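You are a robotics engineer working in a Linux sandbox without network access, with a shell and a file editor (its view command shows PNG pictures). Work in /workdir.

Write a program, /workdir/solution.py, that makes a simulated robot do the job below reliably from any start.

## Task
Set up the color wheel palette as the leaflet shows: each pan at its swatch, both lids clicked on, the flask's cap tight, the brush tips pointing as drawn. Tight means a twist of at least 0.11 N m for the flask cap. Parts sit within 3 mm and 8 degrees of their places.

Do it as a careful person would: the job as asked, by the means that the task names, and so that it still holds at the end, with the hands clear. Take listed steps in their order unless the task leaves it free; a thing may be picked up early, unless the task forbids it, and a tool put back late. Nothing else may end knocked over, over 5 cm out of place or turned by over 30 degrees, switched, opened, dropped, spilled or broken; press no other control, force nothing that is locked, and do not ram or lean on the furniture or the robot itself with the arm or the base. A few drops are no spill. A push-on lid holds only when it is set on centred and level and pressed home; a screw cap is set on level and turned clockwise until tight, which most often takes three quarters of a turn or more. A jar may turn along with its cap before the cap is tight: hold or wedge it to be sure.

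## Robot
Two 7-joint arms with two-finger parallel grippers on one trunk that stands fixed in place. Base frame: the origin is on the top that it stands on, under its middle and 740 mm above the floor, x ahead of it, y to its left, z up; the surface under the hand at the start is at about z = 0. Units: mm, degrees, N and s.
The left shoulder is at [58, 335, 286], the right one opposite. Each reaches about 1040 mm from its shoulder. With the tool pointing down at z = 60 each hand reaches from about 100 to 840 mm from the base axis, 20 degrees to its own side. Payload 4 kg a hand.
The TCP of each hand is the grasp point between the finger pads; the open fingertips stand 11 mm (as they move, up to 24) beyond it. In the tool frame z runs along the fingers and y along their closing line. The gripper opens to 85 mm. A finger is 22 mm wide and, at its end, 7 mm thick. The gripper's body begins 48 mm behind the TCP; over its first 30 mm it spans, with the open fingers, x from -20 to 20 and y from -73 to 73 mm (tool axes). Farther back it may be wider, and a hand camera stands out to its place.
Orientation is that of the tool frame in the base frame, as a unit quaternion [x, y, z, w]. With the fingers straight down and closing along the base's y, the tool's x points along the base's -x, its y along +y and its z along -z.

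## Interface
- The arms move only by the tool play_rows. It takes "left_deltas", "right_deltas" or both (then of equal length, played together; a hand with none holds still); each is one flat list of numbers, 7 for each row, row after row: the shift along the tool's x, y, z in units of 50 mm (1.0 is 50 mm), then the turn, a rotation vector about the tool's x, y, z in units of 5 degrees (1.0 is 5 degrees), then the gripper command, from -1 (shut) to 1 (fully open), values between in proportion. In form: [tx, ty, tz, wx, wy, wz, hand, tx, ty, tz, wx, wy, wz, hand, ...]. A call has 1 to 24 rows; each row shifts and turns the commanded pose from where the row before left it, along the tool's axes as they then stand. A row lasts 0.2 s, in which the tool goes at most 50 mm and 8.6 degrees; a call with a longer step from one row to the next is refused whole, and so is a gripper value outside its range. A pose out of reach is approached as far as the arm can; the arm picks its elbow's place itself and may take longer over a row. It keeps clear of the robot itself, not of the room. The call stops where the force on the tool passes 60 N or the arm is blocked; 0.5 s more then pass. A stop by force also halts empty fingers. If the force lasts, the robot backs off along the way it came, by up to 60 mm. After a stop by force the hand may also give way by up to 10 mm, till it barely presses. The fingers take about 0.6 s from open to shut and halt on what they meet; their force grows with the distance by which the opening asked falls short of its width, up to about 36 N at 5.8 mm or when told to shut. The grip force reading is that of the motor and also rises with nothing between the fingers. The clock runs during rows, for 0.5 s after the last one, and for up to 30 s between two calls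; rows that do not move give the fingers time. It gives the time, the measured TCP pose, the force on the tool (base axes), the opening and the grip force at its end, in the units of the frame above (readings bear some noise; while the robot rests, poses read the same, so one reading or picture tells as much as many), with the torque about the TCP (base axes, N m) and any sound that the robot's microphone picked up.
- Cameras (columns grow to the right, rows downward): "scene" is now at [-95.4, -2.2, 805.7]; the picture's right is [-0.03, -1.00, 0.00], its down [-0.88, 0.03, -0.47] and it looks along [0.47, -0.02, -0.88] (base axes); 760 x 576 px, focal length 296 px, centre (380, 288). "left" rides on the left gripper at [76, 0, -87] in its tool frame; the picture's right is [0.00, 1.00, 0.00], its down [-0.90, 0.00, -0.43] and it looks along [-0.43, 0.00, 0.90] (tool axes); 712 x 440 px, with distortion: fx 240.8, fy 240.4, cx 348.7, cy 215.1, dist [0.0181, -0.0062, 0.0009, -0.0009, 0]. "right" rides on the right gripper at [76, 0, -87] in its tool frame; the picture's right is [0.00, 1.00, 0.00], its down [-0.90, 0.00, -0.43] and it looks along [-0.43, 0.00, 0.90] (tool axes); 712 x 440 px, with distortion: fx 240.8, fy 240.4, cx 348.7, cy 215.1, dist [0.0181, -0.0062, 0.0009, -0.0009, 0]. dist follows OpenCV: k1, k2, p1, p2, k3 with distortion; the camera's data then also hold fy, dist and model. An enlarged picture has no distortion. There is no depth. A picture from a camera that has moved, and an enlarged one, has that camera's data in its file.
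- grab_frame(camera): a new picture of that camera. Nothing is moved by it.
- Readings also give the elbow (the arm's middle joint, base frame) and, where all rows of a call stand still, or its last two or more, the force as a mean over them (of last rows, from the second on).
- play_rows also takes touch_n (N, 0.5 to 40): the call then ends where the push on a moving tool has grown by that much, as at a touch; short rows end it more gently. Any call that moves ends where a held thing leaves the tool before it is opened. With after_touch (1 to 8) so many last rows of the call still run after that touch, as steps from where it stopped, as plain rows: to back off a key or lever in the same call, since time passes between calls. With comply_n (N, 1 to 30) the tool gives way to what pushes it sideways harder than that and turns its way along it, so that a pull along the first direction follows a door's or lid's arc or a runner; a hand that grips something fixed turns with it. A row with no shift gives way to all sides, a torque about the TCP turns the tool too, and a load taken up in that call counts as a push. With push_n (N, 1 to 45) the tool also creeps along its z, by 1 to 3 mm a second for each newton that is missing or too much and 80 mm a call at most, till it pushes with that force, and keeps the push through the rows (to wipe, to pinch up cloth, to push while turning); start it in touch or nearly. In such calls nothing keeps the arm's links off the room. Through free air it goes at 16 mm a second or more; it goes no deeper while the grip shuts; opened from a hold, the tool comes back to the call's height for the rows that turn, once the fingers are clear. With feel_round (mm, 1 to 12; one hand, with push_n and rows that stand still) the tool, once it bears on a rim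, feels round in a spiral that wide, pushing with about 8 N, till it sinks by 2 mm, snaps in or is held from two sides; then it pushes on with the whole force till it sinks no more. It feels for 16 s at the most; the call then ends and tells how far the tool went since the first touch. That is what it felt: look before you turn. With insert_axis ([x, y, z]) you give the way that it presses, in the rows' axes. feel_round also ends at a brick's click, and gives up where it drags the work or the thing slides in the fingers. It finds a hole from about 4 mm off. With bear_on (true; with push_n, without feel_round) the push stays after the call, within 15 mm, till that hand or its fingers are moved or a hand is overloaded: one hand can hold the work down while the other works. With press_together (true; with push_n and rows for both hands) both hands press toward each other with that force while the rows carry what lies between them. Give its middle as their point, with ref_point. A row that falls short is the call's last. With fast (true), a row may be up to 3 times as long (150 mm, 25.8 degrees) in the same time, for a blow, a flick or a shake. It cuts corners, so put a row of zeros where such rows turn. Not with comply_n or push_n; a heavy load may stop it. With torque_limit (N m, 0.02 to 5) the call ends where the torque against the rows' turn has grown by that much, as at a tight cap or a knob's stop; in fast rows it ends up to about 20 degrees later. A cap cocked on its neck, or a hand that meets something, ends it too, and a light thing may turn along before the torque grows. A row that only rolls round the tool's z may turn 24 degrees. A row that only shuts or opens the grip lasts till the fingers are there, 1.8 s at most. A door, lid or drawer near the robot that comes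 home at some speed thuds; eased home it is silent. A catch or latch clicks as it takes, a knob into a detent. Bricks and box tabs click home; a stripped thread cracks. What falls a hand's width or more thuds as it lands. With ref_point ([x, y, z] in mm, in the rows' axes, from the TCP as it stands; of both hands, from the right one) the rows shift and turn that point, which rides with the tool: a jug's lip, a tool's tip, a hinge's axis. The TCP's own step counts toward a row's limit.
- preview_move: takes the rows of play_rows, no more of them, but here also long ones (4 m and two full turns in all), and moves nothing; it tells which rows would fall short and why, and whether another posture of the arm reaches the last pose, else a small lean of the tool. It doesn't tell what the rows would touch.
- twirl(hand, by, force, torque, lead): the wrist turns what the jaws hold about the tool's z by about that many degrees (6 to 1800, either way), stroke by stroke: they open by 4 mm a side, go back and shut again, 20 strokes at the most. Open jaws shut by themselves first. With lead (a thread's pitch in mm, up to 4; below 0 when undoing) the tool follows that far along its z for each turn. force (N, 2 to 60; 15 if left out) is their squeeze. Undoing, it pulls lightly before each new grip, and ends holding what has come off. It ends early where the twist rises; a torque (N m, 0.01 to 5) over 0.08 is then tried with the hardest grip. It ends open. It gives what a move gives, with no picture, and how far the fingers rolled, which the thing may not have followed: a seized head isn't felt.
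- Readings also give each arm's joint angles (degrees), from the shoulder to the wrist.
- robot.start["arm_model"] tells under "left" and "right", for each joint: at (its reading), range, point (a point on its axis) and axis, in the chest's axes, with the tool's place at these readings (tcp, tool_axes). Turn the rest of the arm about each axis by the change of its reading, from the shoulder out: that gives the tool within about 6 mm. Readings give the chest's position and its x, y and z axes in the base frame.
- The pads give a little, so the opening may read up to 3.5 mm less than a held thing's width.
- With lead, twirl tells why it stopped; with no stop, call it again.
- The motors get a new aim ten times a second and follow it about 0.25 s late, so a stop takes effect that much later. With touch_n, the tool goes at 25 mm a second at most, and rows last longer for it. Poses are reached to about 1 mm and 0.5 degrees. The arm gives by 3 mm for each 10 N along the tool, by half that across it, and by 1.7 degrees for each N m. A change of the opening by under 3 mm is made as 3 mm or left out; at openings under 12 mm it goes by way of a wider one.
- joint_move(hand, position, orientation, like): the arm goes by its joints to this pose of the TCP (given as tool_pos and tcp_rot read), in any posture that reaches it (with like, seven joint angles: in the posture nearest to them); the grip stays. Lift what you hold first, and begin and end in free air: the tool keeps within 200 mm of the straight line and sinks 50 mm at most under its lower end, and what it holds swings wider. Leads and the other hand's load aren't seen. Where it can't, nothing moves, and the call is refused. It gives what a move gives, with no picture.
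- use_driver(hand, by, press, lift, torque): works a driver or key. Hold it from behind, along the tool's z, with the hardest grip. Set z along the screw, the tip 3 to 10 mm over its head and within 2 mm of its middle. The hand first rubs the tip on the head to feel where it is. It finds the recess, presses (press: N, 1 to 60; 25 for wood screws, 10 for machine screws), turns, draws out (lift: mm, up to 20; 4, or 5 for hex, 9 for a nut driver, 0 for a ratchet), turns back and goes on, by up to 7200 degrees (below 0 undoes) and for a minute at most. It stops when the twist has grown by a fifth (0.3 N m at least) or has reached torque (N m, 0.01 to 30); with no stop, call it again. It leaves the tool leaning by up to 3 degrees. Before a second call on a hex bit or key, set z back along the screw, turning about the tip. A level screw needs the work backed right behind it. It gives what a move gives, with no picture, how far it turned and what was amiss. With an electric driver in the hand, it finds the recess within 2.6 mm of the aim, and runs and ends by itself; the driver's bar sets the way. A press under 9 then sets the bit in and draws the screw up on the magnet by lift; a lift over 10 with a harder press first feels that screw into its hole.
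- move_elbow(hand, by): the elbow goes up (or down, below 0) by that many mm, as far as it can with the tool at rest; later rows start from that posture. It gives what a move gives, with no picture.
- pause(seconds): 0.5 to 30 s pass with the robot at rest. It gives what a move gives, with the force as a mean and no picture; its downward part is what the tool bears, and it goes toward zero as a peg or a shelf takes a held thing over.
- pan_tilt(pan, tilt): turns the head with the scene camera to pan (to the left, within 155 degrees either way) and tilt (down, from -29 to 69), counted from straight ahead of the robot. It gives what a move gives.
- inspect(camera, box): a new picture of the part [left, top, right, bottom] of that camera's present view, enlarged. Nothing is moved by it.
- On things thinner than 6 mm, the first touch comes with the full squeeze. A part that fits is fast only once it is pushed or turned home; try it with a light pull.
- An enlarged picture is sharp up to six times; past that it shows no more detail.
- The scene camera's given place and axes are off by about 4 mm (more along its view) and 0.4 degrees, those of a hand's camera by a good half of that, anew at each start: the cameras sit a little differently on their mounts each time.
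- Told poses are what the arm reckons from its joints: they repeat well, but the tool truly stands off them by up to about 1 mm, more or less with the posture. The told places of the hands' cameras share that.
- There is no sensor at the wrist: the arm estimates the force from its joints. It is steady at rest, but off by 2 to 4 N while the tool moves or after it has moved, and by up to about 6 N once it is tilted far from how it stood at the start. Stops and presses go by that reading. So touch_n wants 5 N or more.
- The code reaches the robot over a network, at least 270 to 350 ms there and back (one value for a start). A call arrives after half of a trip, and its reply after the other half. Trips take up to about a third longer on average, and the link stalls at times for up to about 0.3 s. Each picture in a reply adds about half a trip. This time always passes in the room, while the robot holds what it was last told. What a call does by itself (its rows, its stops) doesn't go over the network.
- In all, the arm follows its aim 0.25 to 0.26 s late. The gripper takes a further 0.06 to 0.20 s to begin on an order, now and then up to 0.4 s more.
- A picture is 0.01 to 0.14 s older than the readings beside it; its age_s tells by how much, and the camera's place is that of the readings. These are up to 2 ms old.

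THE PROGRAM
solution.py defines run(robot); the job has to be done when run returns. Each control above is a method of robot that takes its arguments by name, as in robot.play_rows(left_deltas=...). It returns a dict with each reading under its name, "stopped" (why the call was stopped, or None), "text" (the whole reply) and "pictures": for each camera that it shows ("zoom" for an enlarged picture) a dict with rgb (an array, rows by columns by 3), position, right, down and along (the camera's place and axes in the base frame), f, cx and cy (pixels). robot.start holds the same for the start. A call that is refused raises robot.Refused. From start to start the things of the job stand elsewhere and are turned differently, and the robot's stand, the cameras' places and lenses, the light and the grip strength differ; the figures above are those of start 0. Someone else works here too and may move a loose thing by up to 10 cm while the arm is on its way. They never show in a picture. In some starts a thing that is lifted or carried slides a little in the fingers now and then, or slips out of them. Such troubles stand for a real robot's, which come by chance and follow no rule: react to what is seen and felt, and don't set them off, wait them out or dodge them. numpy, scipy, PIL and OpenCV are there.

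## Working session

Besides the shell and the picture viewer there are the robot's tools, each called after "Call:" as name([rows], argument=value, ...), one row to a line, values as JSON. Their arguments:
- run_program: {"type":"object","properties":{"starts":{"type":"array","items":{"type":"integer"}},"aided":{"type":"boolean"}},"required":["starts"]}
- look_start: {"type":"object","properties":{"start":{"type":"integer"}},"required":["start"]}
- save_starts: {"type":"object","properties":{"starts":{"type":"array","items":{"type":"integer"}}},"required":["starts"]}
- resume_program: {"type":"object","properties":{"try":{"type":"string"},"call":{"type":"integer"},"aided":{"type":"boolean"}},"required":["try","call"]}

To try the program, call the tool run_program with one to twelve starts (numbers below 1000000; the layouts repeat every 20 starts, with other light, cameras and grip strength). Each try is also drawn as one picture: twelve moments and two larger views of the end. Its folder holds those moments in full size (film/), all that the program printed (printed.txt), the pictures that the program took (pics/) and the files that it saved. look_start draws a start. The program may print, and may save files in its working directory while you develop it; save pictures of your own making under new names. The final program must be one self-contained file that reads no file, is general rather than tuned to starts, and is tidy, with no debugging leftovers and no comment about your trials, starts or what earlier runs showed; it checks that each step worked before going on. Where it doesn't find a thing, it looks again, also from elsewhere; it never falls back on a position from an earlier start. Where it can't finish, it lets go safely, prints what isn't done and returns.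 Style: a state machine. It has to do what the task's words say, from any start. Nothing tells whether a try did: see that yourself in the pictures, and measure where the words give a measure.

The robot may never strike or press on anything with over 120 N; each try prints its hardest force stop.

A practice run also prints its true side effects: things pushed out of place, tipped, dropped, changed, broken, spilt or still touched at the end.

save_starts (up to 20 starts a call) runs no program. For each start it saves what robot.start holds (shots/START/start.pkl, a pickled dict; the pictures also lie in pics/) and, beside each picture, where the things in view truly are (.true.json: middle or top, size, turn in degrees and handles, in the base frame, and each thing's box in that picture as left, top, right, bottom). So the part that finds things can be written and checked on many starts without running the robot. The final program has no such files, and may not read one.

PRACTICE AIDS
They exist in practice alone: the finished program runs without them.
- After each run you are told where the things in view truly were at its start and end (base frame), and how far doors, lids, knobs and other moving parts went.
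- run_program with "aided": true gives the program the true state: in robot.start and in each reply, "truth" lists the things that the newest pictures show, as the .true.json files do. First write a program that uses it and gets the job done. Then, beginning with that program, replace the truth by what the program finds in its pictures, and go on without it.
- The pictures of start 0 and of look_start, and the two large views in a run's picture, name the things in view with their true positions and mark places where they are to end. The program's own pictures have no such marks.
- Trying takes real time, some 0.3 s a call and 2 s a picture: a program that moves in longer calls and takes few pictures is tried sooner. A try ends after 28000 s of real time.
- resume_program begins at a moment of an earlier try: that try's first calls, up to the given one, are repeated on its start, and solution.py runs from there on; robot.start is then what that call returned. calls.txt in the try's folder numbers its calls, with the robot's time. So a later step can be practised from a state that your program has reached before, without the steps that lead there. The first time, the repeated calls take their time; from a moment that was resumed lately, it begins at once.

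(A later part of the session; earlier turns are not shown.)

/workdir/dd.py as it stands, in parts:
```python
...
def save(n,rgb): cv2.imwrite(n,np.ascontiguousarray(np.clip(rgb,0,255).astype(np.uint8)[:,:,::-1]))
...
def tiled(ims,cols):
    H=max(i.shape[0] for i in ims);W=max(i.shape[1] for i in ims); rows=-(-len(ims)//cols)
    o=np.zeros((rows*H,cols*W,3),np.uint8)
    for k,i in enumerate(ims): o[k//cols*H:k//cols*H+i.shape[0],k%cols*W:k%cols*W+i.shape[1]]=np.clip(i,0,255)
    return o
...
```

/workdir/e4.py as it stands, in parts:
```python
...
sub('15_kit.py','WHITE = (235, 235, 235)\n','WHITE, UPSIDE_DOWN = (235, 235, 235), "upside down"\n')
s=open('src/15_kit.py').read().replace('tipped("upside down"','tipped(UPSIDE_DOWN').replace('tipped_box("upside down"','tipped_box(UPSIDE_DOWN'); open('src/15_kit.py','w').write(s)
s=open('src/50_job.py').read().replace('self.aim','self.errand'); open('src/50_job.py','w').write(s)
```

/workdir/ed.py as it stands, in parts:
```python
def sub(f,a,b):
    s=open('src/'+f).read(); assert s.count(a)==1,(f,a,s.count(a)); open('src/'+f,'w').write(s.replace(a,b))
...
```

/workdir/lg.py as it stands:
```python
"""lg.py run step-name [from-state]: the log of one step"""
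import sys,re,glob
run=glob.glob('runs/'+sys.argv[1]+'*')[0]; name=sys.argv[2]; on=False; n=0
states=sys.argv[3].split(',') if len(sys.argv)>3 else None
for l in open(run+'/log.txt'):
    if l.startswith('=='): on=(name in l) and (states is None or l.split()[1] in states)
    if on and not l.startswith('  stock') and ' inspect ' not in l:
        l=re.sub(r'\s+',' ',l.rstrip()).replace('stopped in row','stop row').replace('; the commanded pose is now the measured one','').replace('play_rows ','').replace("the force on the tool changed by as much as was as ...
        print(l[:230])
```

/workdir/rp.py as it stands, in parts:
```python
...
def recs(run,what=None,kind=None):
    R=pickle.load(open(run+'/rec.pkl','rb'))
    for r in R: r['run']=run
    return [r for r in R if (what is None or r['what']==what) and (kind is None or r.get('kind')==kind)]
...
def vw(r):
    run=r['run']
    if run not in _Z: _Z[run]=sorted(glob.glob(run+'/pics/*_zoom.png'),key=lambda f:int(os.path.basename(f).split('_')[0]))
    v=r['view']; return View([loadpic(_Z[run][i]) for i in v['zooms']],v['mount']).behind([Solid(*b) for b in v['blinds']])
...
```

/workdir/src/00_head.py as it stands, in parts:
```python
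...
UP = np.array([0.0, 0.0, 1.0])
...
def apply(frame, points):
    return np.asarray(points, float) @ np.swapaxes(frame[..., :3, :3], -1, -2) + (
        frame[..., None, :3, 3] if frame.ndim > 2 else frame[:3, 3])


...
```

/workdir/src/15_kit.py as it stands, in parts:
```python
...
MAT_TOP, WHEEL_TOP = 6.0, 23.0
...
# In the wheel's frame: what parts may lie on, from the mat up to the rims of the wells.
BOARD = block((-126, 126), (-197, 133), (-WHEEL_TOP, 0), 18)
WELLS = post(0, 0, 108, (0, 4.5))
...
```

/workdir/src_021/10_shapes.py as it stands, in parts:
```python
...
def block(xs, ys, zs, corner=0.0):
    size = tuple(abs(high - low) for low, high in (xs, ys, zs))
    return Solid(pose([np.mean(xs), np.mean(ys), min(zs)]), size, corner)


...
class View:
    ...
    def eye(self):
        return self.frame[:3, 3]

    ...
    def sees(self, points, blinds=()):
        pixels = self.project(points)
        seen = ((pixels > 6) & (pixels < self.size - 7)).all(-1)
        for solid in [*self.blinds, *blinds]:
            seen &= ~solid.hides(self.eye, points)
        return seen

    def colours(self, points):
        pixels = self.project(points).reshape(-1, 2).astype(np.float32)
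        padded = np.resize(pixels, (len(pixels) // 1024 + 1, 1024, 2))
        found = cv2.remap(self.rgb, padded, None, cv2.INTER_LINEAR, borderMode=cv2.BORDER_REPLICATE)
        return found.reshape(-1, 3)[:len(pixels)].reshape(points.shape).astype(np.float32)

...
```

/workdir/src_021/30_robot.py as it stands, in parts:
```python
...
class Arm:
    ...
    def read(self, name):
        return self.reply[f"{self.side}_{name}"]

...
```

View /workdir/v/d5.png

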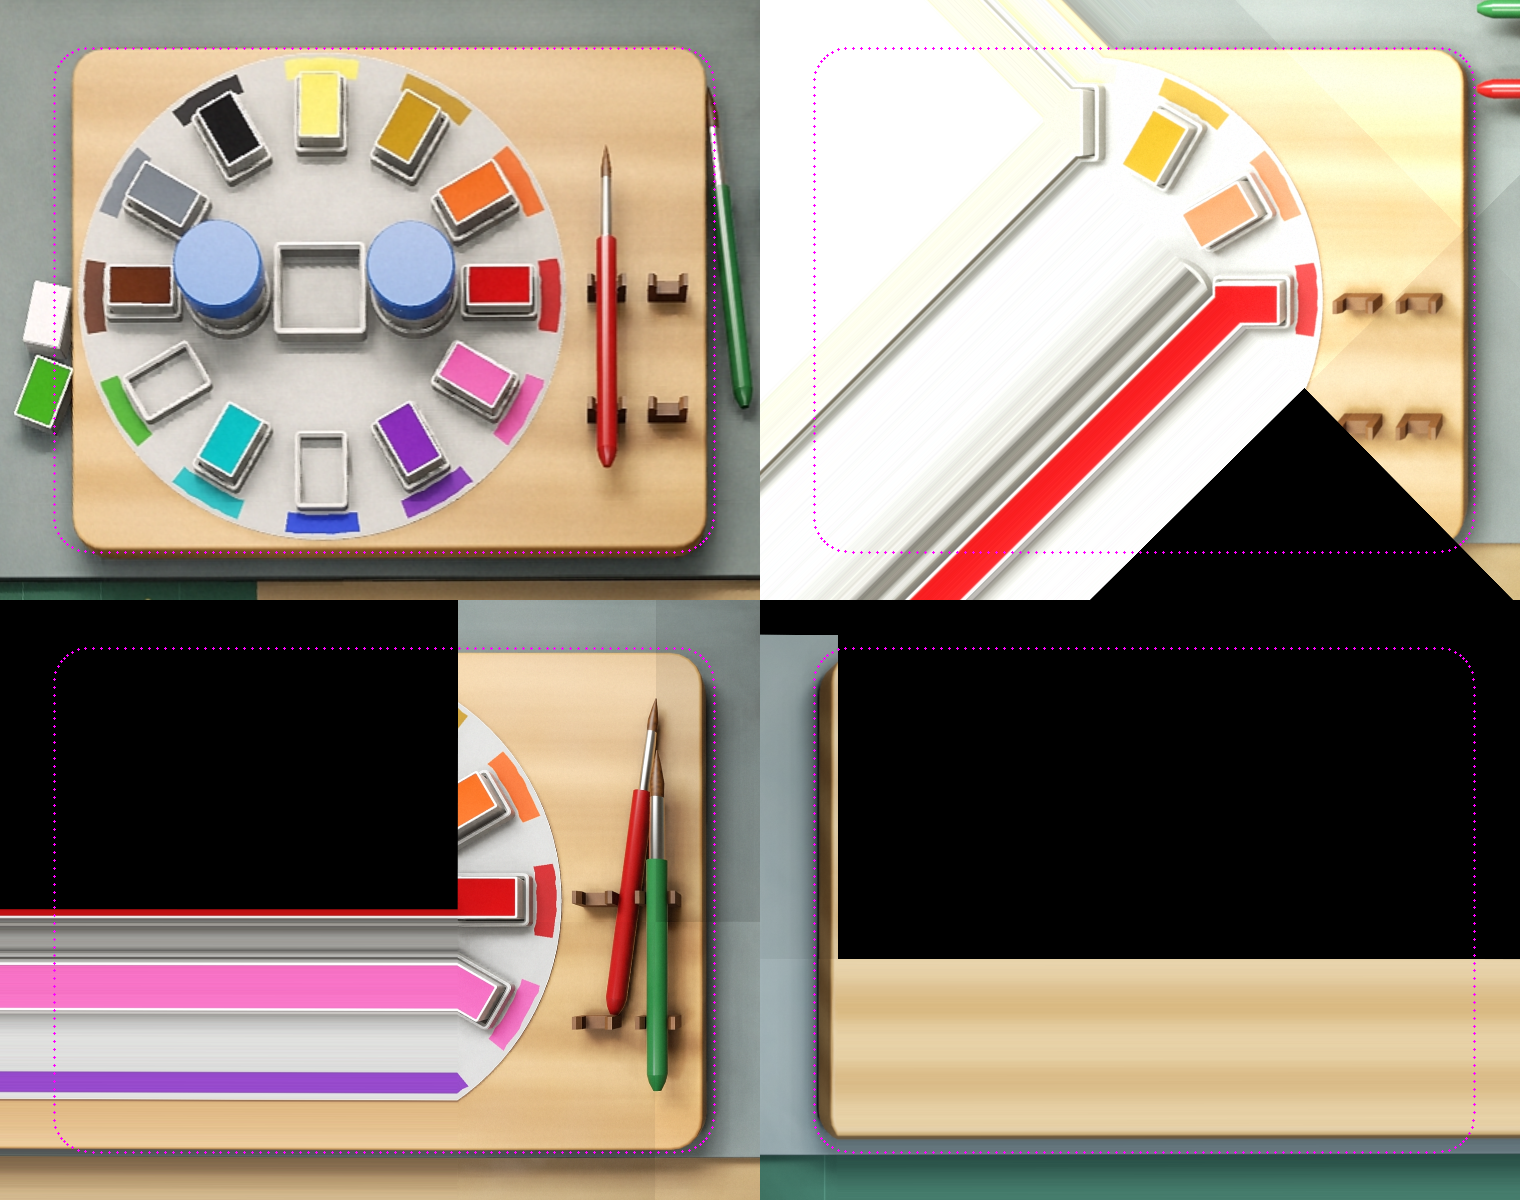

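```bash
cd /workdir; cat > f3.py <<'EOF'
from rp import *
sides={'left':([-90,124,0],[90,124,0],[0,1,0]),'right':([-90,-191,0],[90,-191,0],[0,-1,0]),'far':([124,-170,0],[124,100,0],[1,0,0]),'near':([-124,-170,0],[-124,100,0],[-1,0,0])}
for run in sorted(glob.glob('runs/021_*')+glob.glob('runs/019_*')):
    out={k:[] for k in sides}
    for r in recs(run,'stock')+recs(run,'sits')[-24::8]:
        v=vw(r); w=r['wheel']
        if v.eye[2]>500: continue
        for k,(a,b,n) in sides.items():
            p=apply(w,np.linspace(a,b,30)-UP*1); n=w[:3,:3]@n
            ok=v.sees(p+10*n)&v.sees(p-10*n)&((v.eye-p)@n<0)
            if ok.sum()<4: continue
            t=np.arange(-10,10,.25)
            prof=np.median(v.colours(p[ok][:,None]+t[:,None]*n),0)
            s=prof[:,0]-prof[:,2]; d=np.diff(ndimage.gaussian_filter1d(s,2))
            if d.min()<-2: out[k].append(t[np.argmin(d)]+.125)
    print(run,{k:(len(x),round(float(np.median(x)),1)) for k,x in out.items() if x})
EOF
python f3.py
```

```text
runs/019_start100 {'left': (2, 0.1), 'right': (4, -0.6), 'far': (4, 0.2), 'near': (3, 0.9)}
runs/019_start101 {'left': (2, 0.1), 'right': (5, -0.9), 'far': (3, 0.1), 'near': (4, 0.9)}
runs/019_start102 {'left': (2, 0.1), 'right': (5, -0.4), 'far': (4, 0.4), 'near': (3, 0.9)}
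runs/019_start103 {'left': (3, 0.4), 'right': (6, -0.6), 'far': (6, 0.0), 'near': (6, 0.9)}
runs/019_start104 {'left': (2, 0.1), 'right': (4, -0.4), 'far': (3, 0.1), 'near': (2, 0.9)}
runs/019_start105 {'left': (5, 0.6), 'right': (5, -0.6), 'far': (4, -0.1), 'near': (5, 0.9)}
runs/019_start106 {'left': (3, 0.1), 'right': (5, -0.4), 'far': (4, 0.6), 'near': (3, 1.1)}
runs/019_start107 {'left': (5, 0.1), 'right': (7, -0.6), 'far': (6, 0.5), 'near': (4, 0.9)}
runs/019_start108 {'left': (4, 0.6), 'right': (5, -0.6), 'far': (6, 1.4), 'near': (6, 0.9)}
runs/019_start109 {'left': (2, 0.1), 'right': (5, -0.6), 'far': (4, 0.6), 'near': (3, 0.9)}
runs/019_start110 {'left': (5, 0.9), 'right': (7, -0.6), 'far': (9, 0.6), 'near': (6, 0.5)}
runs/019_start111 {'left': (3, 0.1), 'right': (5, -0.6), 'far': (2, 0.1), 'near': (3, 0.9)}
runs/021_start112 {'left': (3, 0.1), 'right': (5, -0.6), 'far': (3, 0.1), 'near': (3, 0.9)}
runs/021_start113 {'left': (3, 0.1), 'right': (6, -0.5), 'far': (7, 0.1), 'near': (5, 0.9)}
runs/021_start114 {'left': (2, 0.1), 'right': (5, -0.1), 'far': (5, 0.6), 'near': (3, 1.1)}
runs/021_start115 {'left': (3, 0.1), 'right': (5, -0.6), 'far': (4, 0.4), 'near': (3, 0.9)}
runs/021_start116 {'left': (2, 0.1), 'right': (4, -0.4), 'far': (3, 0.1), 'near': (2, 1.1)}
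runs/021_start117 {'left': (2, 0.1), 'right': (5, -0.6), 'far': (3, 0.1), 'near': (3, 0.9)}
```

```bash
cd /workdir; python lg.py 024_start74 "flask's cap" | grep -v "^ #\|wheel" | head -40; grep "stock" runs/024_start74/log.txt | tail -3 | cut -c1-300; echo; python lg.py 024_start77 "flask's cap" | grep -v "^ #\|wheel" | head -20;
```

```text
== APPROACH flask's cap (real 1636 cpu 468)
 plan SEAT right cap [ 376.94 -217.83 6.1 ] yaw 53.8 tilt 0.0 agr 1.00 odd 0.17 lean -0 w 28/42 spin 6 h 88 q [-31. 35. -73. 117. 40. 58. 51.]
 plan SEAT right cap [ 376.94 -217.83 6.1 ] yaw 53.8 tilt 0.0 agr 0.92 odd 0.17 lean -0 w 28/42 spin 6 h 88 q [-31. 35. -73. 117. 40. 58. 51.]
== GRASP flask's cap (real 1643 cpu 471)
 near [ 376.57 -219.12 5.9 ] yaw 55.9 tilt 0.0 agr 0.75 odd 0.20 moved [-0.4 -1.3 -0.2] 0.1
== CARRY-DROP flask's cap
 DROP flask's cap at row 5 of 15 near [362. -82. 115.] height 87.6541992686902
!! SETBACK CARRY dropped on purpose
== RECOVER flask's cap (real 1650 cpu 472)
== SEARCH flask's cap (real 1650 cpu 472)
== CHOOSE flask's cap (real 1657 cpu 475)
== APPROACH flask's cap (real 1657 cpu 475)
!! SETBACK APPROACH no hand can get at it
== RECOVER flask's cap (real 1659 cpu 476)
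== SEARCH flask's cap (real 1659 cpu 476)
== CHOOSE flask's cap (real 1666 cpu 479)
== APPROACH flask's cap (real 1666 cpu 479)
!! SETBACK APPROACH no hand can get at it
== RECOVER flask's cap (real 1668 cpu 480)
== SEARCH flask's cap (real 1668 cpu 480)
== CHOOSE flask's cap (real 1674 cpu 483)
== APPROACH flask's cap (real 1674 cpu 483)
!! SETBACK APPROACH no hand can get at it
== RECOVER flask's cap (real 1676 cpu 485)
== SEARCH flask's cap (real 1676 cpu 485)
== CHOOSE flask's cap (real 1684 cpu 486)
== APPROACH flask's cap (real 1684 cpu 486)
!! SETBACK APPROACH no hand can get at it
== RECOVER flask's cap (real 1685 cpu 488)
== SEARCH flask's cap (real 1685 cpu 488)
== CHOOSE flask's cap (real 1693 cpu 490)
== APPROACH flask's cap (real 1693 cpu 490)
!! SETBACK APPROACH no hand can get at it
== RECOVER flask's cap (real 1694 cpu 492)
== SEARCH flask's cap (real 1694 cpu 492)
== CHOOSE flask's cap (real 1703 cpu 494)
== APPROACH flask's cap (real 1703 cpu 494)
!! SETBACK APPROACH no hand can get at it
== RECOVER flask's cap (real 1705 cpu 495)
== SEARCH flask's cap (real 1705 cpu 495)
  stock 1 cap[361 -81  7]0.8
  stock 1 cap[363 -83  5]0.9
  stock 1 cap[364 -78  1]0.8

== APPROACH flask's cap (real 641 cpu 120)
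 plan SEAT right cap [ 384.47 -271.84 5.97] yaw 154.7 tilt 0.0 agr 0.92 odd 0.08 lean -0 w 28/42 spin -5 h 88 q [-41. 34. -74. 118. 40. 58. -39.]
 plan SEAT right cap [ 384.42 -271.46 6.05] yaw 59.2 tilt 0.0 agr 1.00 odd 0.07 lean -0 w 28/42 spin 1 h 88 q [-41. 34. -74. 118. 40. 58. -34.]
== GRASP flask's cap (real 646 cpu 122)
 near [ 384.58 -271.09 5.99] yaw 58.0 tilt 0.0 agr 0.87 odd 0.04 moved [ 0.2 0.4 -0.1] 0.0
== CARRY-DROP flask's cap
 DROP flask's cap at row 10 of 13 near [346. -21. 115.] height 87.82765744365427
!! SETBACK CARRY dropped on purpose
== RECOVER flask's cap (real 655 cpu 122)
== SEARCH flask's cap (real 656 cpu 122)
!! SETBACK SEARCH it was not found
== RECOVER flask's cap (real 849 cpu 176)
== SEARCH flask's cap (real 849 cpu 176)
!! SETBACK SEARCH it was not found
== RECOVER flask's cap (real 1071 cpu 233)
== CHOOSE flask's cap (real 1071 cpu 233)
== SEARCH flask's cap (real 1172 cpu 246)
!! SETBACK SEARCH it was not found
== RECOVER flask's cap (real 1348 cpu 294)
== SEARCH flask's cap (real 1348 cpu 294)
```

```bash
cd /workdir; python - <<'EOF'
from ed import *
sub('src/15_kit.py','BOARD = block((-126, 126), (-197, 133), (-WHEEL_TOP, 0), 18)','BOARD = block((-124.5, 124.5), (-190.5, 124.5), (-WHEEL_TOP, 0), 14)')
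EOF
cat > f4.py <<'EOF'
from rp import *
R=recs('runs/024_start77','stock')
ims=[]
for r in R[::-1]:
    v=vw(r)
    if v.eye[2]>500:
        ims.append(cv2.resize(v.rgb,None,fx=1800/v.rgb.shape[1],fy=1800/v.rgb.shape[1],interpolation=cv2.INTER_AREA)); break
save('v/d5.png',tiled(ims,1))
EOF
python f4.py; cat ed.py
```

```text
def sub(f,a,b):
    s=open('src/'+f).read(); assert s.count(a)==1,(f,a,s.count(a)); open('src/'+f,'w').write(s.replace(a,b))
def subdef(f,start,end,new):
    s=open('src/'+f).read(); assert s.count(start)==1,(start,s.count(start)); i=s.index(start); j=s.index(end,i+len(start)) if end else len(s)
    open('src/'+f,'w').write(s[:i]+new+s[j:])Traceback (most recent call last):
  File "<stdin>", line 2, in <module>
  File "/workdir/ed.py", line 2, in sub
    s=open('src/'+f).read(); assert s.count(a)==1,(f,a,s.count(a)); open('src/'+f,'w').write(s.replace(a,b))
      ~~~~^^^^^^^^^^
FileNotFoundError: [Errno 2] No such file or directory: 'src/src/15_kit.py'
```

View /workdir/v/d5.png

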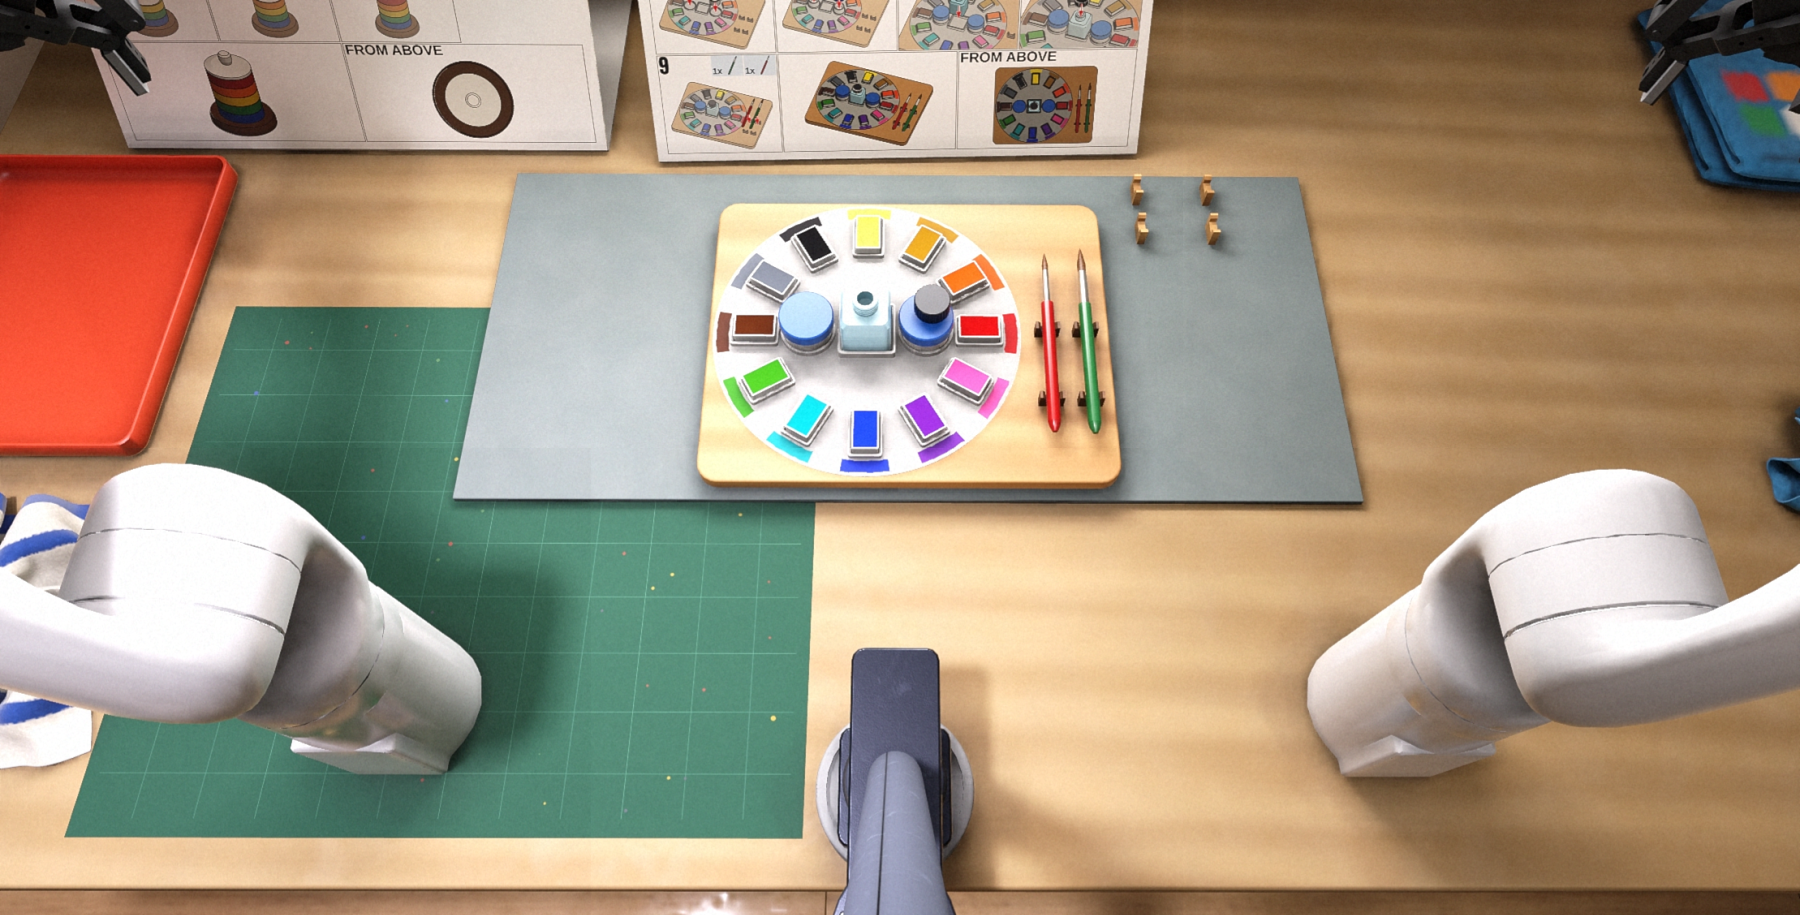

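```bash
cd /workdir; python - <<'EOF'
from ed import *
sub('15_kit.py','BOARD = block((-126, 126), (-197, 133), (-WHEEL_TOP, 0), 18)','BOARD = block((-124.5, 124.5), (-190.5, 124.5), (-WHEEL_TOP, 0), 14)')
import glob,re
n=0
for f in sorted(glob.glob('runs/0[12]*/log.txt')):
    L=open(f).read().split('\n'); n+=1; step=''
    for i,l in enumerate(L):
        if l.startswith('=='): step=l.split('(')[0][3:]
        if 'SETBACK' in l and 'slipped' in l:
            prev=[x for x in L[i-6:i] if x.startswith('   #')][-1]
            print(f.split('/')[1],step,'|',re.sub(r'\s+',' ',prev)[:170])
print(n)
EOF
```

```text
013_start7 CARRY black pan  |  #639 play_rows l n10 p[385.6, 301.8, 77.5] F[-0.1, 2.7, -1.2] w0.0 t1060 stopped in row 5 (left hand): the held thing left the tool; the commanded pose is now the measur
016_start7 RECOVER umber pan  |  #304 play_rows l n16 p[199.2, 341.8, 76.6] F[2.3, 2.0, -0.9] w0.0 t516 stopped in row 11 (left hand): the held thing left the tool; the commanded pose is now the measure
019_start102 CARRY gray pan  |  #231 play_rows l n12 p[425.0, 289.8, 77.5] F[0.2, 0.8, 0.6] w0.0 t362 stopped in row 5 (left hand): the held thing left the tool; the commanded pose is now the measured 
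019_start107 CARRY orange pan  |  #52 play_rows l n4 p[425.2, 347.2, 78.8] F[-1.1, -0.1, -0.2] w0.0 t109 stopped in row 4 (left hand): the held thing left the tool; the commanded pose is now the measured
019_start107 CARRY gray pan  |  #240 play_rows l n14 p[405.4, 299.9, 77.5] F[-1.6, 0.8, -0.7] w0.0 t409 stopped in row 8 (left hand): the held thing left the tool; the commanded pose is now the measure
020_start63 RECOVER orange pan  |  #167 play_rows l n1 p[362.2, 243.7, 78.1] F[-0.6, -0.3, 0.1] w0.0 t287 stopped in row 1 (left hand): the held thing left the tool; the commanded pose is now the measured
020_start63 CARRY-DROP ochre pan |  #221 play_rows l n3 p[251.6, 297.2, 78.2] F[-0.5, 0.0, 2.0] w0.0 t389 stopped in row 3 (left hand): the held thing left the tool; the commanded pose is now the measured 
024_start76 CARRY gray pan  |  #470 play_rows l n14 p[415.2, 249.8, 78.5] F[0.8, 0.4, -0.3] w0.0 t888 stopped in row 5 (left hand): the held thing left the tool; the commanded pose is now the measured
70
```

```bash
cd /workdir; python - <<'EOF'
import glob,re,collections
for pre in ('013','014','015','016','017','018','019','021'):
    C=collections.Counter(); n=0
    for f in sorted(glob.glob('runs/%s*/log.txt'%pre)):
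        n+=1; step=''
        for l in open(f):
            if l.startswith('=='): step=l.split('(')[0][3:].split()[-1]
            if 'SETBACK' in l: C[step+' '+l[11:60].strip()]+=1
    print(pre,n,dict(C))
EOF
grep -h "held thing left" runs/0[01]*/log.txt runs/021*/log.txt | wc -l; ls runs | wc -l
```

```text
013 6 {'pan SEAT it does not go into its seat': 15, 'pan GRASP it is no longer there': 5, 'pan VERIFY it does not sit in its seat': 10, 'brush VERIFY it does not sit in its seat': 3, 'pan GRASP it looks different from close by': 8, 'pan APPROACH the fingers cannot get at it': 18, 'pan GRASP stopped in row 1 (right hand): the held thi': 1, 'brush APPROACH it is not seen twice in one place': 2, 'brush GRASP it looks different from close by': 5, 'lid GRASP the fingers did not close on it': 2, 'pan GRASP the fingers did not close on it': 2, 'pan APPROACH no hand can bring it to its place': 1, 'pan SEAT it has slid too far in the fingers': 1, 'cup GRASP it looks different from close by': 1, 'pan RECOVER stopped in row 2 (left hand): the held th': 1, 'pan CARRY it slipped out of the fingers': 1, 'pan SEARCH it was not found': 2}
014 0 {}
015 0 {}
016 6 {'brush APPROACH it is not seen twice in one place': 5, 'lid SEAT it does not go into its seat': 1, 'lid GRASP it is not where it was seen': 3, 'lid GRASP the fingers met something': 3, 'pan GRASP it is not where it was seen': 4, 'pan GRASP the fingers did not close on it': 1, 'brush VERIFY it does not sit in its seat': 1, 'pan SEAT it does not go into its seat': 1, 'pan APPROACH no hand can bring it to its place': 1, 'pan SEAT it has slid too far in the fingers': 5, 'pan RECOVER it slipped out of the fingers': 1, 'cap SEAT it has slid too far in the fingers': 1, 'pan SEARCH it was not found': 6}
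017 11 {'pan APPROACH the fingers cannot get at it': 1, 'pan APPROACH no hand can bring it to its place': 2, 'pan SEAT it does not go into its seat': 2, 'pan SEAT it has slid too far in the fingers': 1, 'cup VERIFY it does not sit in its seat': 1, 'lid GRASP it is not where it was seen': 1, 'brush SEAT it does not go into its seat': 1}
018 12 {'pan GRASP it is not where it was seen': 3, 'cup GRASP it is not where it was seen': 1, 'lid APPROACH it is not seen twice in one place': 1, 'pan SEAT it does not go into its seat': 3, 'pan APPROACH it is not seen twice in one place': 1, 'brush APPROACH no hand can bring it to its place': 1, 'lid GRASP it is not where it was seen': 1, 'cap APPROACH it is not seen twice in one place': 1}
019 12 {'pan GRASP it is not where it was seen': 10, 'lid SEAT it does not go into its seat': 1, 'pan CARRY it slipped out of the fingers': 3, 'cap SEAT the palette is not where it was': 10, 'cap GRASP it is not where it was seen': 2, 'brush SEAT the palette is not where it was': 1, 'brush VERIFY it does not sit in its seat': 1, 'pan SEAT it does not show in the fingers': 1, 'lid GRASP it is not where it was seen': 3, 'lid GRASP a pose is out of reach': 1, 'pan GRASP the fingers did not close on it': 1, 'cup GRASP it is not where it was seen': 1, 'lid APPROACH the fingers cannot get at it': 1}
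021 6 {'pan GRASP it is not where it was seen': 3, 'pan GRASP the fingers did not close on it': 1, 'brush APPROACH no hand can bring it to its place': 1}
9
102
```

```bash
cd /workdir; python lg.py 024_start78 "green brush" | grep "plan DRAG\|push_n\|plan SEAT" | cut -c1-230 | sed 's/ q \[.*\] to/ to/' | awk 'NR%1==0' | head -40; echo; grep -B14 "views of it disagree" runs/024_start78/log.txt | grep -v inspect | cut -c1-200; grep -h "  mount" runs/024*/log.txt | cut -c1-160
```

```text
 plan SEAT right brush [ 485.07 -134.86 17.02] yaw -90.3 tilt 0.0 agr 0.98 odd 0.07 lean -0 w 10/24 spin 90 h 64 q [-12. 46. -64. 93. 44. 69. 27.]
 plan SEAT right brush [ 484.73 -134.3 17.42] yaw -90.3 tilt 0.0 agr 1.00 odd 0.07 lean -0 w 10/24 spin 90 h 64 q [-12. 46. -64. 93. 44. 69. 27.]
 plan DRAG left brush [ 464.33 -116.37 14.6 ] yaw -83.6 tilt 0.0 agr 0.98 odd 0.10 lean -0 w 0/14 spin 0 h 15 to [ 485.98 -128.87 14.6 ] yaw -83.6 tilt 0.0 face [0. 0. 0.]
 plan DRAG left brush [ 464.33 -116.37 14.6 ] yaw -83.6 tilt 0.0 agr 0.98 odd 0.10 lean -0 w 0/14 spin 0 h 15 to [ 485.98 -128.87 14.6 ] yaw -83.6 tilt 0.0 face [0. 0. 0.]
 #674 l n9 {'push_n': 8.0} p[484.4, -128.8, 34.3] F[-1.3, 0.7, -0.6] w0.0 t1407
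 plan DRAG left brush [ 466.21 -120.16 6.17] yaw -88.7 tilt 0.0 agr 1.00 odd 0.04 lean -0 w 0/14 spin 0 h 6 to [ 487.86 -132.66 6.17] yaw -88.7 tilt 0.0 face [0. 0. 0.]
 plan DRAG left brush [ 466.21 -120.16 6.17] yaw -88.7 tilt 0.0 agr 0.98 odd 0.05 lean -0 w 0/14 spin 0 h 6 to [ 487.86 -132.66 6.17] yaw -88.7 tilt 0.0 face [0. 0. 0.]
 #686 l n9 {'push_n': 8.0} p[487.4, -132.7, 34.5] F[-2.9, 0.4, -0.9] w0.0 t1439
 plan DRAG left brush [ 468.47 -120.7 5.82] yaw -89.4 tilt 0.0 agr 0.97 odd 0.09 lean 0 w 0/14 spin 0 h 6 to [ 490.12 -133.2 5.82] yaw -89.4 tilt 0.0 face [0. 0. 0.]
 plan DRAG left brush [ 468.47 -120.7 5.82] yaw -89.4 tilt 0.0 agr 0.98 odd 0.09 lean 0 w 0/14 spin 0 h 6 to [ 490.12 -133.2 5.82] yaw -89.4 tilt 0.0 face [0. 0. 0.]
 #698 l n9 {'push_n': 8.0} p[489.2, -133.1, 33.5] F[-1.8, -2.1, 2.0] w0.0 t1480
 plan DRAG left brush [ 470.57 -120.39 5.84] yaw -90.1 tilt 0.0 agr 0.97 odd 0.07 lean 0 w 0/14 spin 0 h 6 to [ 492.22 -132.89 5.84] yaw -90.1 tilt 0.0 face [0. 0. 0.]
 plan DRAG left brush [ 470.57 -120.39 5.84] yaw -90.1 tilt 0.0 agr 0.97 odd 0.08 lean 0 w 0/14 spin 0 h 6 to [ 492.22 -132.89 5.84] yaw -90.1 tilt 0.0 face [0. 0. 0.]
 #710 l n9 {'push_n': 8.0} p[491.2, -131.7, 30.3] F[-1.8, -1.3, 0.5] w0.0 t1521
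 plan DRAG left brush [ 464.45 -120.58 6.55] yaw -90.1 tilt 0.0 agr 0.84 odd 0.07 lean 0 w 0/14 spin 0 h 7 to [ 486.1 -133.08 6.55] yaw -90.1 tilt 0.0 face [0. 0. 0.]
 plan DRAG left brush [ 464.45 -120.58 6.55] yaw -90.1 tilt 0.0 agr 0.97 odd 0.07 lean 0 w 0/14 spin 0 h 7 to [ 486.1 -133.08 6.55] yaw -90.1 tilt 0.0 face [0. 0. 0.]
 #722 l n9 {'push_n': 8.0} p[486.3, -132.0, 37.8] F[0.1, 0.3, 6.4] w0.0 t1568
 plan DRAG left brush [ 463.52 -120.17 5.69] yaw -90.1 tilt 0.0 agr 0.96 odd 0.04 lean 0 w 0/14 spin 0 h 6 to [ 485.17 -132.67 5.69] yaw -90.1 tilt 0.0 face [0. 0. 0.]
 plan DRAG left brush [ 463.52 -120.17 5.69] yaw -90.1 tilt 0.0 agr 0.97 odd 0.05 lean 0 w 0/14 spin 0 h 6 to [ 485.17 -132.67 5.69] yaw -90.1 tilt 0.0 face [0. 0. 0.]
 #734 l n9 {'push_n': 8.0} p[485.7, -132.3, 38.2] F[0.9, 0.1, 4.2] w0.0 t1598
 plan DRAG left brush [ 470.18 -120.43 6.22] yaw -90.0 tilt 0.0 agr 0.91 odd 0.11 lean -0 w 0/14 spin 0 h 6 to [ 491.83 -132.93 6.22] yaw -90.0 tilt 0.0 face [0. 0. 0.]
 plan DRAG left brush [ 470.18 -120.43 6.22] yaw -90.0 tilt 0.0 agr 1.00 odd 0.10 lean -0 w 0/14 spin 0 h 6 to [ 491.83 -132.93 6.22] yaw -90.0 tilt 0.0 face [0. 0. 0.]
 #746 l n9 {'push_n': 8.0} p[491.0, -132.1, 31.7] F[-2.9, -0.4, -0.2] w0.0 t1641
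 plan DRAG left brush [ 468.46 -120.63 5.8 ] yaw -90.1 tilt 0.0 agr 0.98 odd 0.09 lean -0 w 0/14 spin 0 h 6 to [ 490.12 -133.13 5.8 ] yaw -90.1 tilt 0.0 face [0. 0. 0.]
 plan DRAG left brush [ 468.46 -120.63 5.8 ] yaw -90.1 tilt 0.0 agr 0.98 odd 0.10 lean -0 w 0/14 spin 0 h 6 to [ 490.12 -133.13 5.8 ] yaw -90.1 tilt 0.0 face [0. 0. 0.]
 #758 l n9 {'push_n': 8.0} p[489.8, -132.7, 32.8] F[-2.6, 0.1, 1.9] w0.0 t1675
 plan DRAG left brush [ 469.5 -120.34 5.54] yaw -90.3 tilt 0.0 agr 0.98 odd 0.09 lean 0 w 0/14 spin 0 h 6 to [ 491.15 -132.84 5.54] yaw -90.3 tilt 0.0 face [0. 0. 0.]
 plan DRAG left brush [ 469.5 -120.34 5.54] yaw -90.3 tilt 0.0 agr 1.00 odd 0.09 lean 0 w 0/14 spin 0 h 6 to [ 491.15 -132.84 5.54] yaw -90.3 tilt 0.0 face [0. 0. 0.]
 #770 l n9 {'push_n': 8.0} p[490.2, -132.6, 34.3] F[-3.2, 0.6, 0.3] w0.0 t1704
 plan DRAG left brush [ 465.48 -120.69 6.12] yaw -90.2 tilt 0.0 agr 0.93 odd 0.07 lean -0 w 0/14 spin 0 h 6 to [ 487.14 -133.19 6.12] yaw -90.2 tilt 0.0 face [0. 0. 0.]
 plan DRAG left brush [ 465.48 -120.69 6.12] yaw -90.2 tilt 0.0 agr 0.98 odd 0.06 lean -0 w 0/14 spin 0 h 6 to [ 487.14 -133.19 6.12] yaw -90.2 tilt 0.0 face [0. 0. 0.]
 #782 l n9 {'push_n': 8.0} p[486.6, -133.4, 34.7] F[-1.4, 0.7, 0.2] w0.0 t1731
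 plan DRAG left brush [ 463.05 -122.34 6.28] yaw -90.1 tilt 0.0 agr 0.97 odd 0.06 lean 0 w 0/8 spin 0 h 6 to [ 484.7 -134.84 6.28] yaw -90.1 tilt 0.0 face [0. 0. 0.]
 plan DRAG left brush [ 463.05 -122.34 6.28] yaw -90.1 tilt 0.0 agr 0.92 odd 0.06 lean 0 w 0/8 spin 0 h 6 to [ 484.7 -134.84 6.28] yaw -90.1 tilt 0.0 face [0. 0. 0.]
 #794 l n9 {'push_n': 8.0} p[486.5, -134.4, 37.3] F[0.7, -1.1, 3.8] w0.0 t1778
 plan SEAT right brush [ 460.59 -124.26 4. ] yaw -90.6 tilt 0.0 agr 0.82 odd 0.05 lean -0 w 10/24 spin 90 h 64 q [-11. 45. -66. 97. 44. 68. 23.]
 plan SEAT right brush [ 460.59 -124.26 4. ] yaw -90.6 tilt 0.0 agr 0.97 odd 0.04 lean -0 w 10/24 spin 90 h 64 q [-11. 45. -66. 97. 44. 68. 23.]

  wheel [336.69 125.65  20.95] yaw -0.1 tilt 0.0 agr 0.63
  wheel [336.9  125.61  18.62] yaw -0.0 tilt 1.4 agr 0.68
  find_wheel [336.9  125.61  18.62] yaw -0.0 tilt 1.4
   #13 joint_move r n0  p[354.1, 119.2, 165.2] F[0.2, 0.1, -0.5] w85.1 t48 
  wheel [336.39 124.78  20.73] yaw -0.1 tilt 0.0 agr 0.61
  wheel [336.79 124.76  15.27] yaw -0.1 tilt 0.2 agr 0.97
  find_wheel [336.79 124.76  15.27] yaw -0.1 tilt 0.2
   #15 joint_move r n0  p[309.2, 107.0, 165.5] F[-0.7, 1.2, 0.0] w85.1 t52 
  wheel [337.42 122.29  19.71] yaw -0.1 tilt 0.1 agr 0.63
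  wheel [339.23 123.38  15.15] yaw -0.2 tilt 0.4 agr 0.83
  find_wheel [339.23 123.38  15.15] yaw -0.2 tilt 0.4
  mount [ 0.56  1.74 -5.95] r[-0.6 -0.1  0.3] wheel [340.39 124.09  23.  ] yaw -0.4 tilt 0.0 miss 2.98
!! SETBACK CALIBRATE a hand's views of it disagree
  mount [-1.12  0.54 -3.04] r[ 0.1 -0.1  0. ] wheel [340.81 122.38  23.  ] yaw -0.2 tilt 0.0 miss 0.32
  mount [-1.48 -1.03  1.1 ] r[-0.  -0.1 -0.1] wheel [340.55 122.28  23.  ] yaw 0.1 tilt 0.0 miss 0.18
  mount [-0.51 -0.36 -0.29] r[0.1 0.1 0. ] wheel [340.45 121.99  23.  ] yaw -0.2 tilt 0.0 miss 0.16
  mount [-0.94 -1.34  3.74] r[-0.  -0.1  0.1] wheel [340.42 121.64  23.  ] yaw 0.0 tilt 0.0 miss 0.37
  mount [-0.55 -0.49 -3.27] r[ 0.  -0.1  0.1] wheel [341.34  23.32  23.  ] yaw 0.0 tilt 0.0 miss 0.33
  mount [-0.88 -2.21 -2.21] r[-0.1 -0.1 -0. ] wheel [340.64  23.05  23.  ] yaw 0.1 tilt 0.0 miss 0.22
  mount [-1.9  -1.73  2.57] r[0.1 0.1 0. ] wheel [339.46  23.01  23.  ] yaw -0.0 tilt 0.0 miss 0.26
  mount [2.77 1.26 3.63] r[ 0.2  0.2 -0. ] wheel [339.46  23.34  23.  ] yaw -0.1 tilt 0.0 miss 0.36
  mount [ 0.56  1.74 -5.95] r[-0.6 -0.1  0.3] wheel [340.39 124.09  23.  ] yaw -0.4 tilt 0.0 miss 2.98
  mount [-0.38  3.12 -7.25] r[-0.2  0.1  0.1] wheel [340.01 123.83  23.  ] yaw -0.2 tilt 0.0 miss 0.73
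  mount [ 0.1  -1.97  0.38] r[ 0.1 -0.1 -0. ] wheel [339.74 123.58  23.  ] yaw -0.0 tilt 0.0 miss 0.36
  mount [-0.12  1.77  2.45] r[0.  0.  0.1] wheel [339.52 122.19  23.  ] yaw 0.0 tilt 0.0 miss 0.26
  mount [-0.05  0.43 -0.96] r[0.2 0.1 0.1] wheel [340.89 122.71  23.  ] yaw 0.3 tilt 0.0 miss 0.16
```

```bash
cd /workdir; grep -h -B6 "no clear way" runs/02[24]*/log.txt | grep -v "inspect\|stock" | sed 's/  */ /g' | cut -c1-330 | head -50; grep -c REFUSED runs/019*/log.txt runs/02*/log.txt | grep -v ":0"
```

```text
== CHOOSE orange pan (real 101 cpu 21)
== APPROACH orange pan (real 101 cpu 21)
 #69 joint_move REFUSED it found no way there; nothing moved
 #70 play_rows l n3 p[299.9, -49.5, 300.5] F[-0.4, 0.0, -1.0] w84.8 t157 
 #71 joint_move REFUSED it found no way there; nothing moved
!! SETBACK APPROACH there is no clear way for the arm
--
== CHOOSE orange pan (real 119 cpu 26)
== APPROACH orange pan (real 119 cpu 26)
 #82 joint_move REFUSED it found no way there; nothing moved
 #83 play_rows l n3 p[299.7, -50.6, 300.1] F[1.0, -0.2, 0.0] w84.8 t183 
 #84 joint_move REFUSED it found no way there; nothing moved
!! SETBACK APPROACH there is no clear way for the arm
--
== CHOOSE right cup (real 1321 cpu 402)
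== APPROACH right cup (real 1321 cpu 402)
 #748 joint_move REFUSED it found no way there; nothing moved
 #749 play_rows l n3 p[299.0, -50.4, 300.5] F[-0.3, 0.4, -2.9] w85.1 t1674 
 #750 joint_move REFUSED it found no way there; nothing moved
!! SETBACK APPROACH there is no clear way for the arm
--
== CHOOSE right cup (real 641 cpu 107)
== APPROACH right cup (real 641 cpu 107)
 #495 play_rows r n3 p[225.2, -249.6, 300.2] F[-0.1, -0.6, 0.3] w85.1 t974 
!! SETBACK APPROACH there is no clear way for the arm
runs/022_start71/log.txt:4
runs/024_start74/log.txt:2
```

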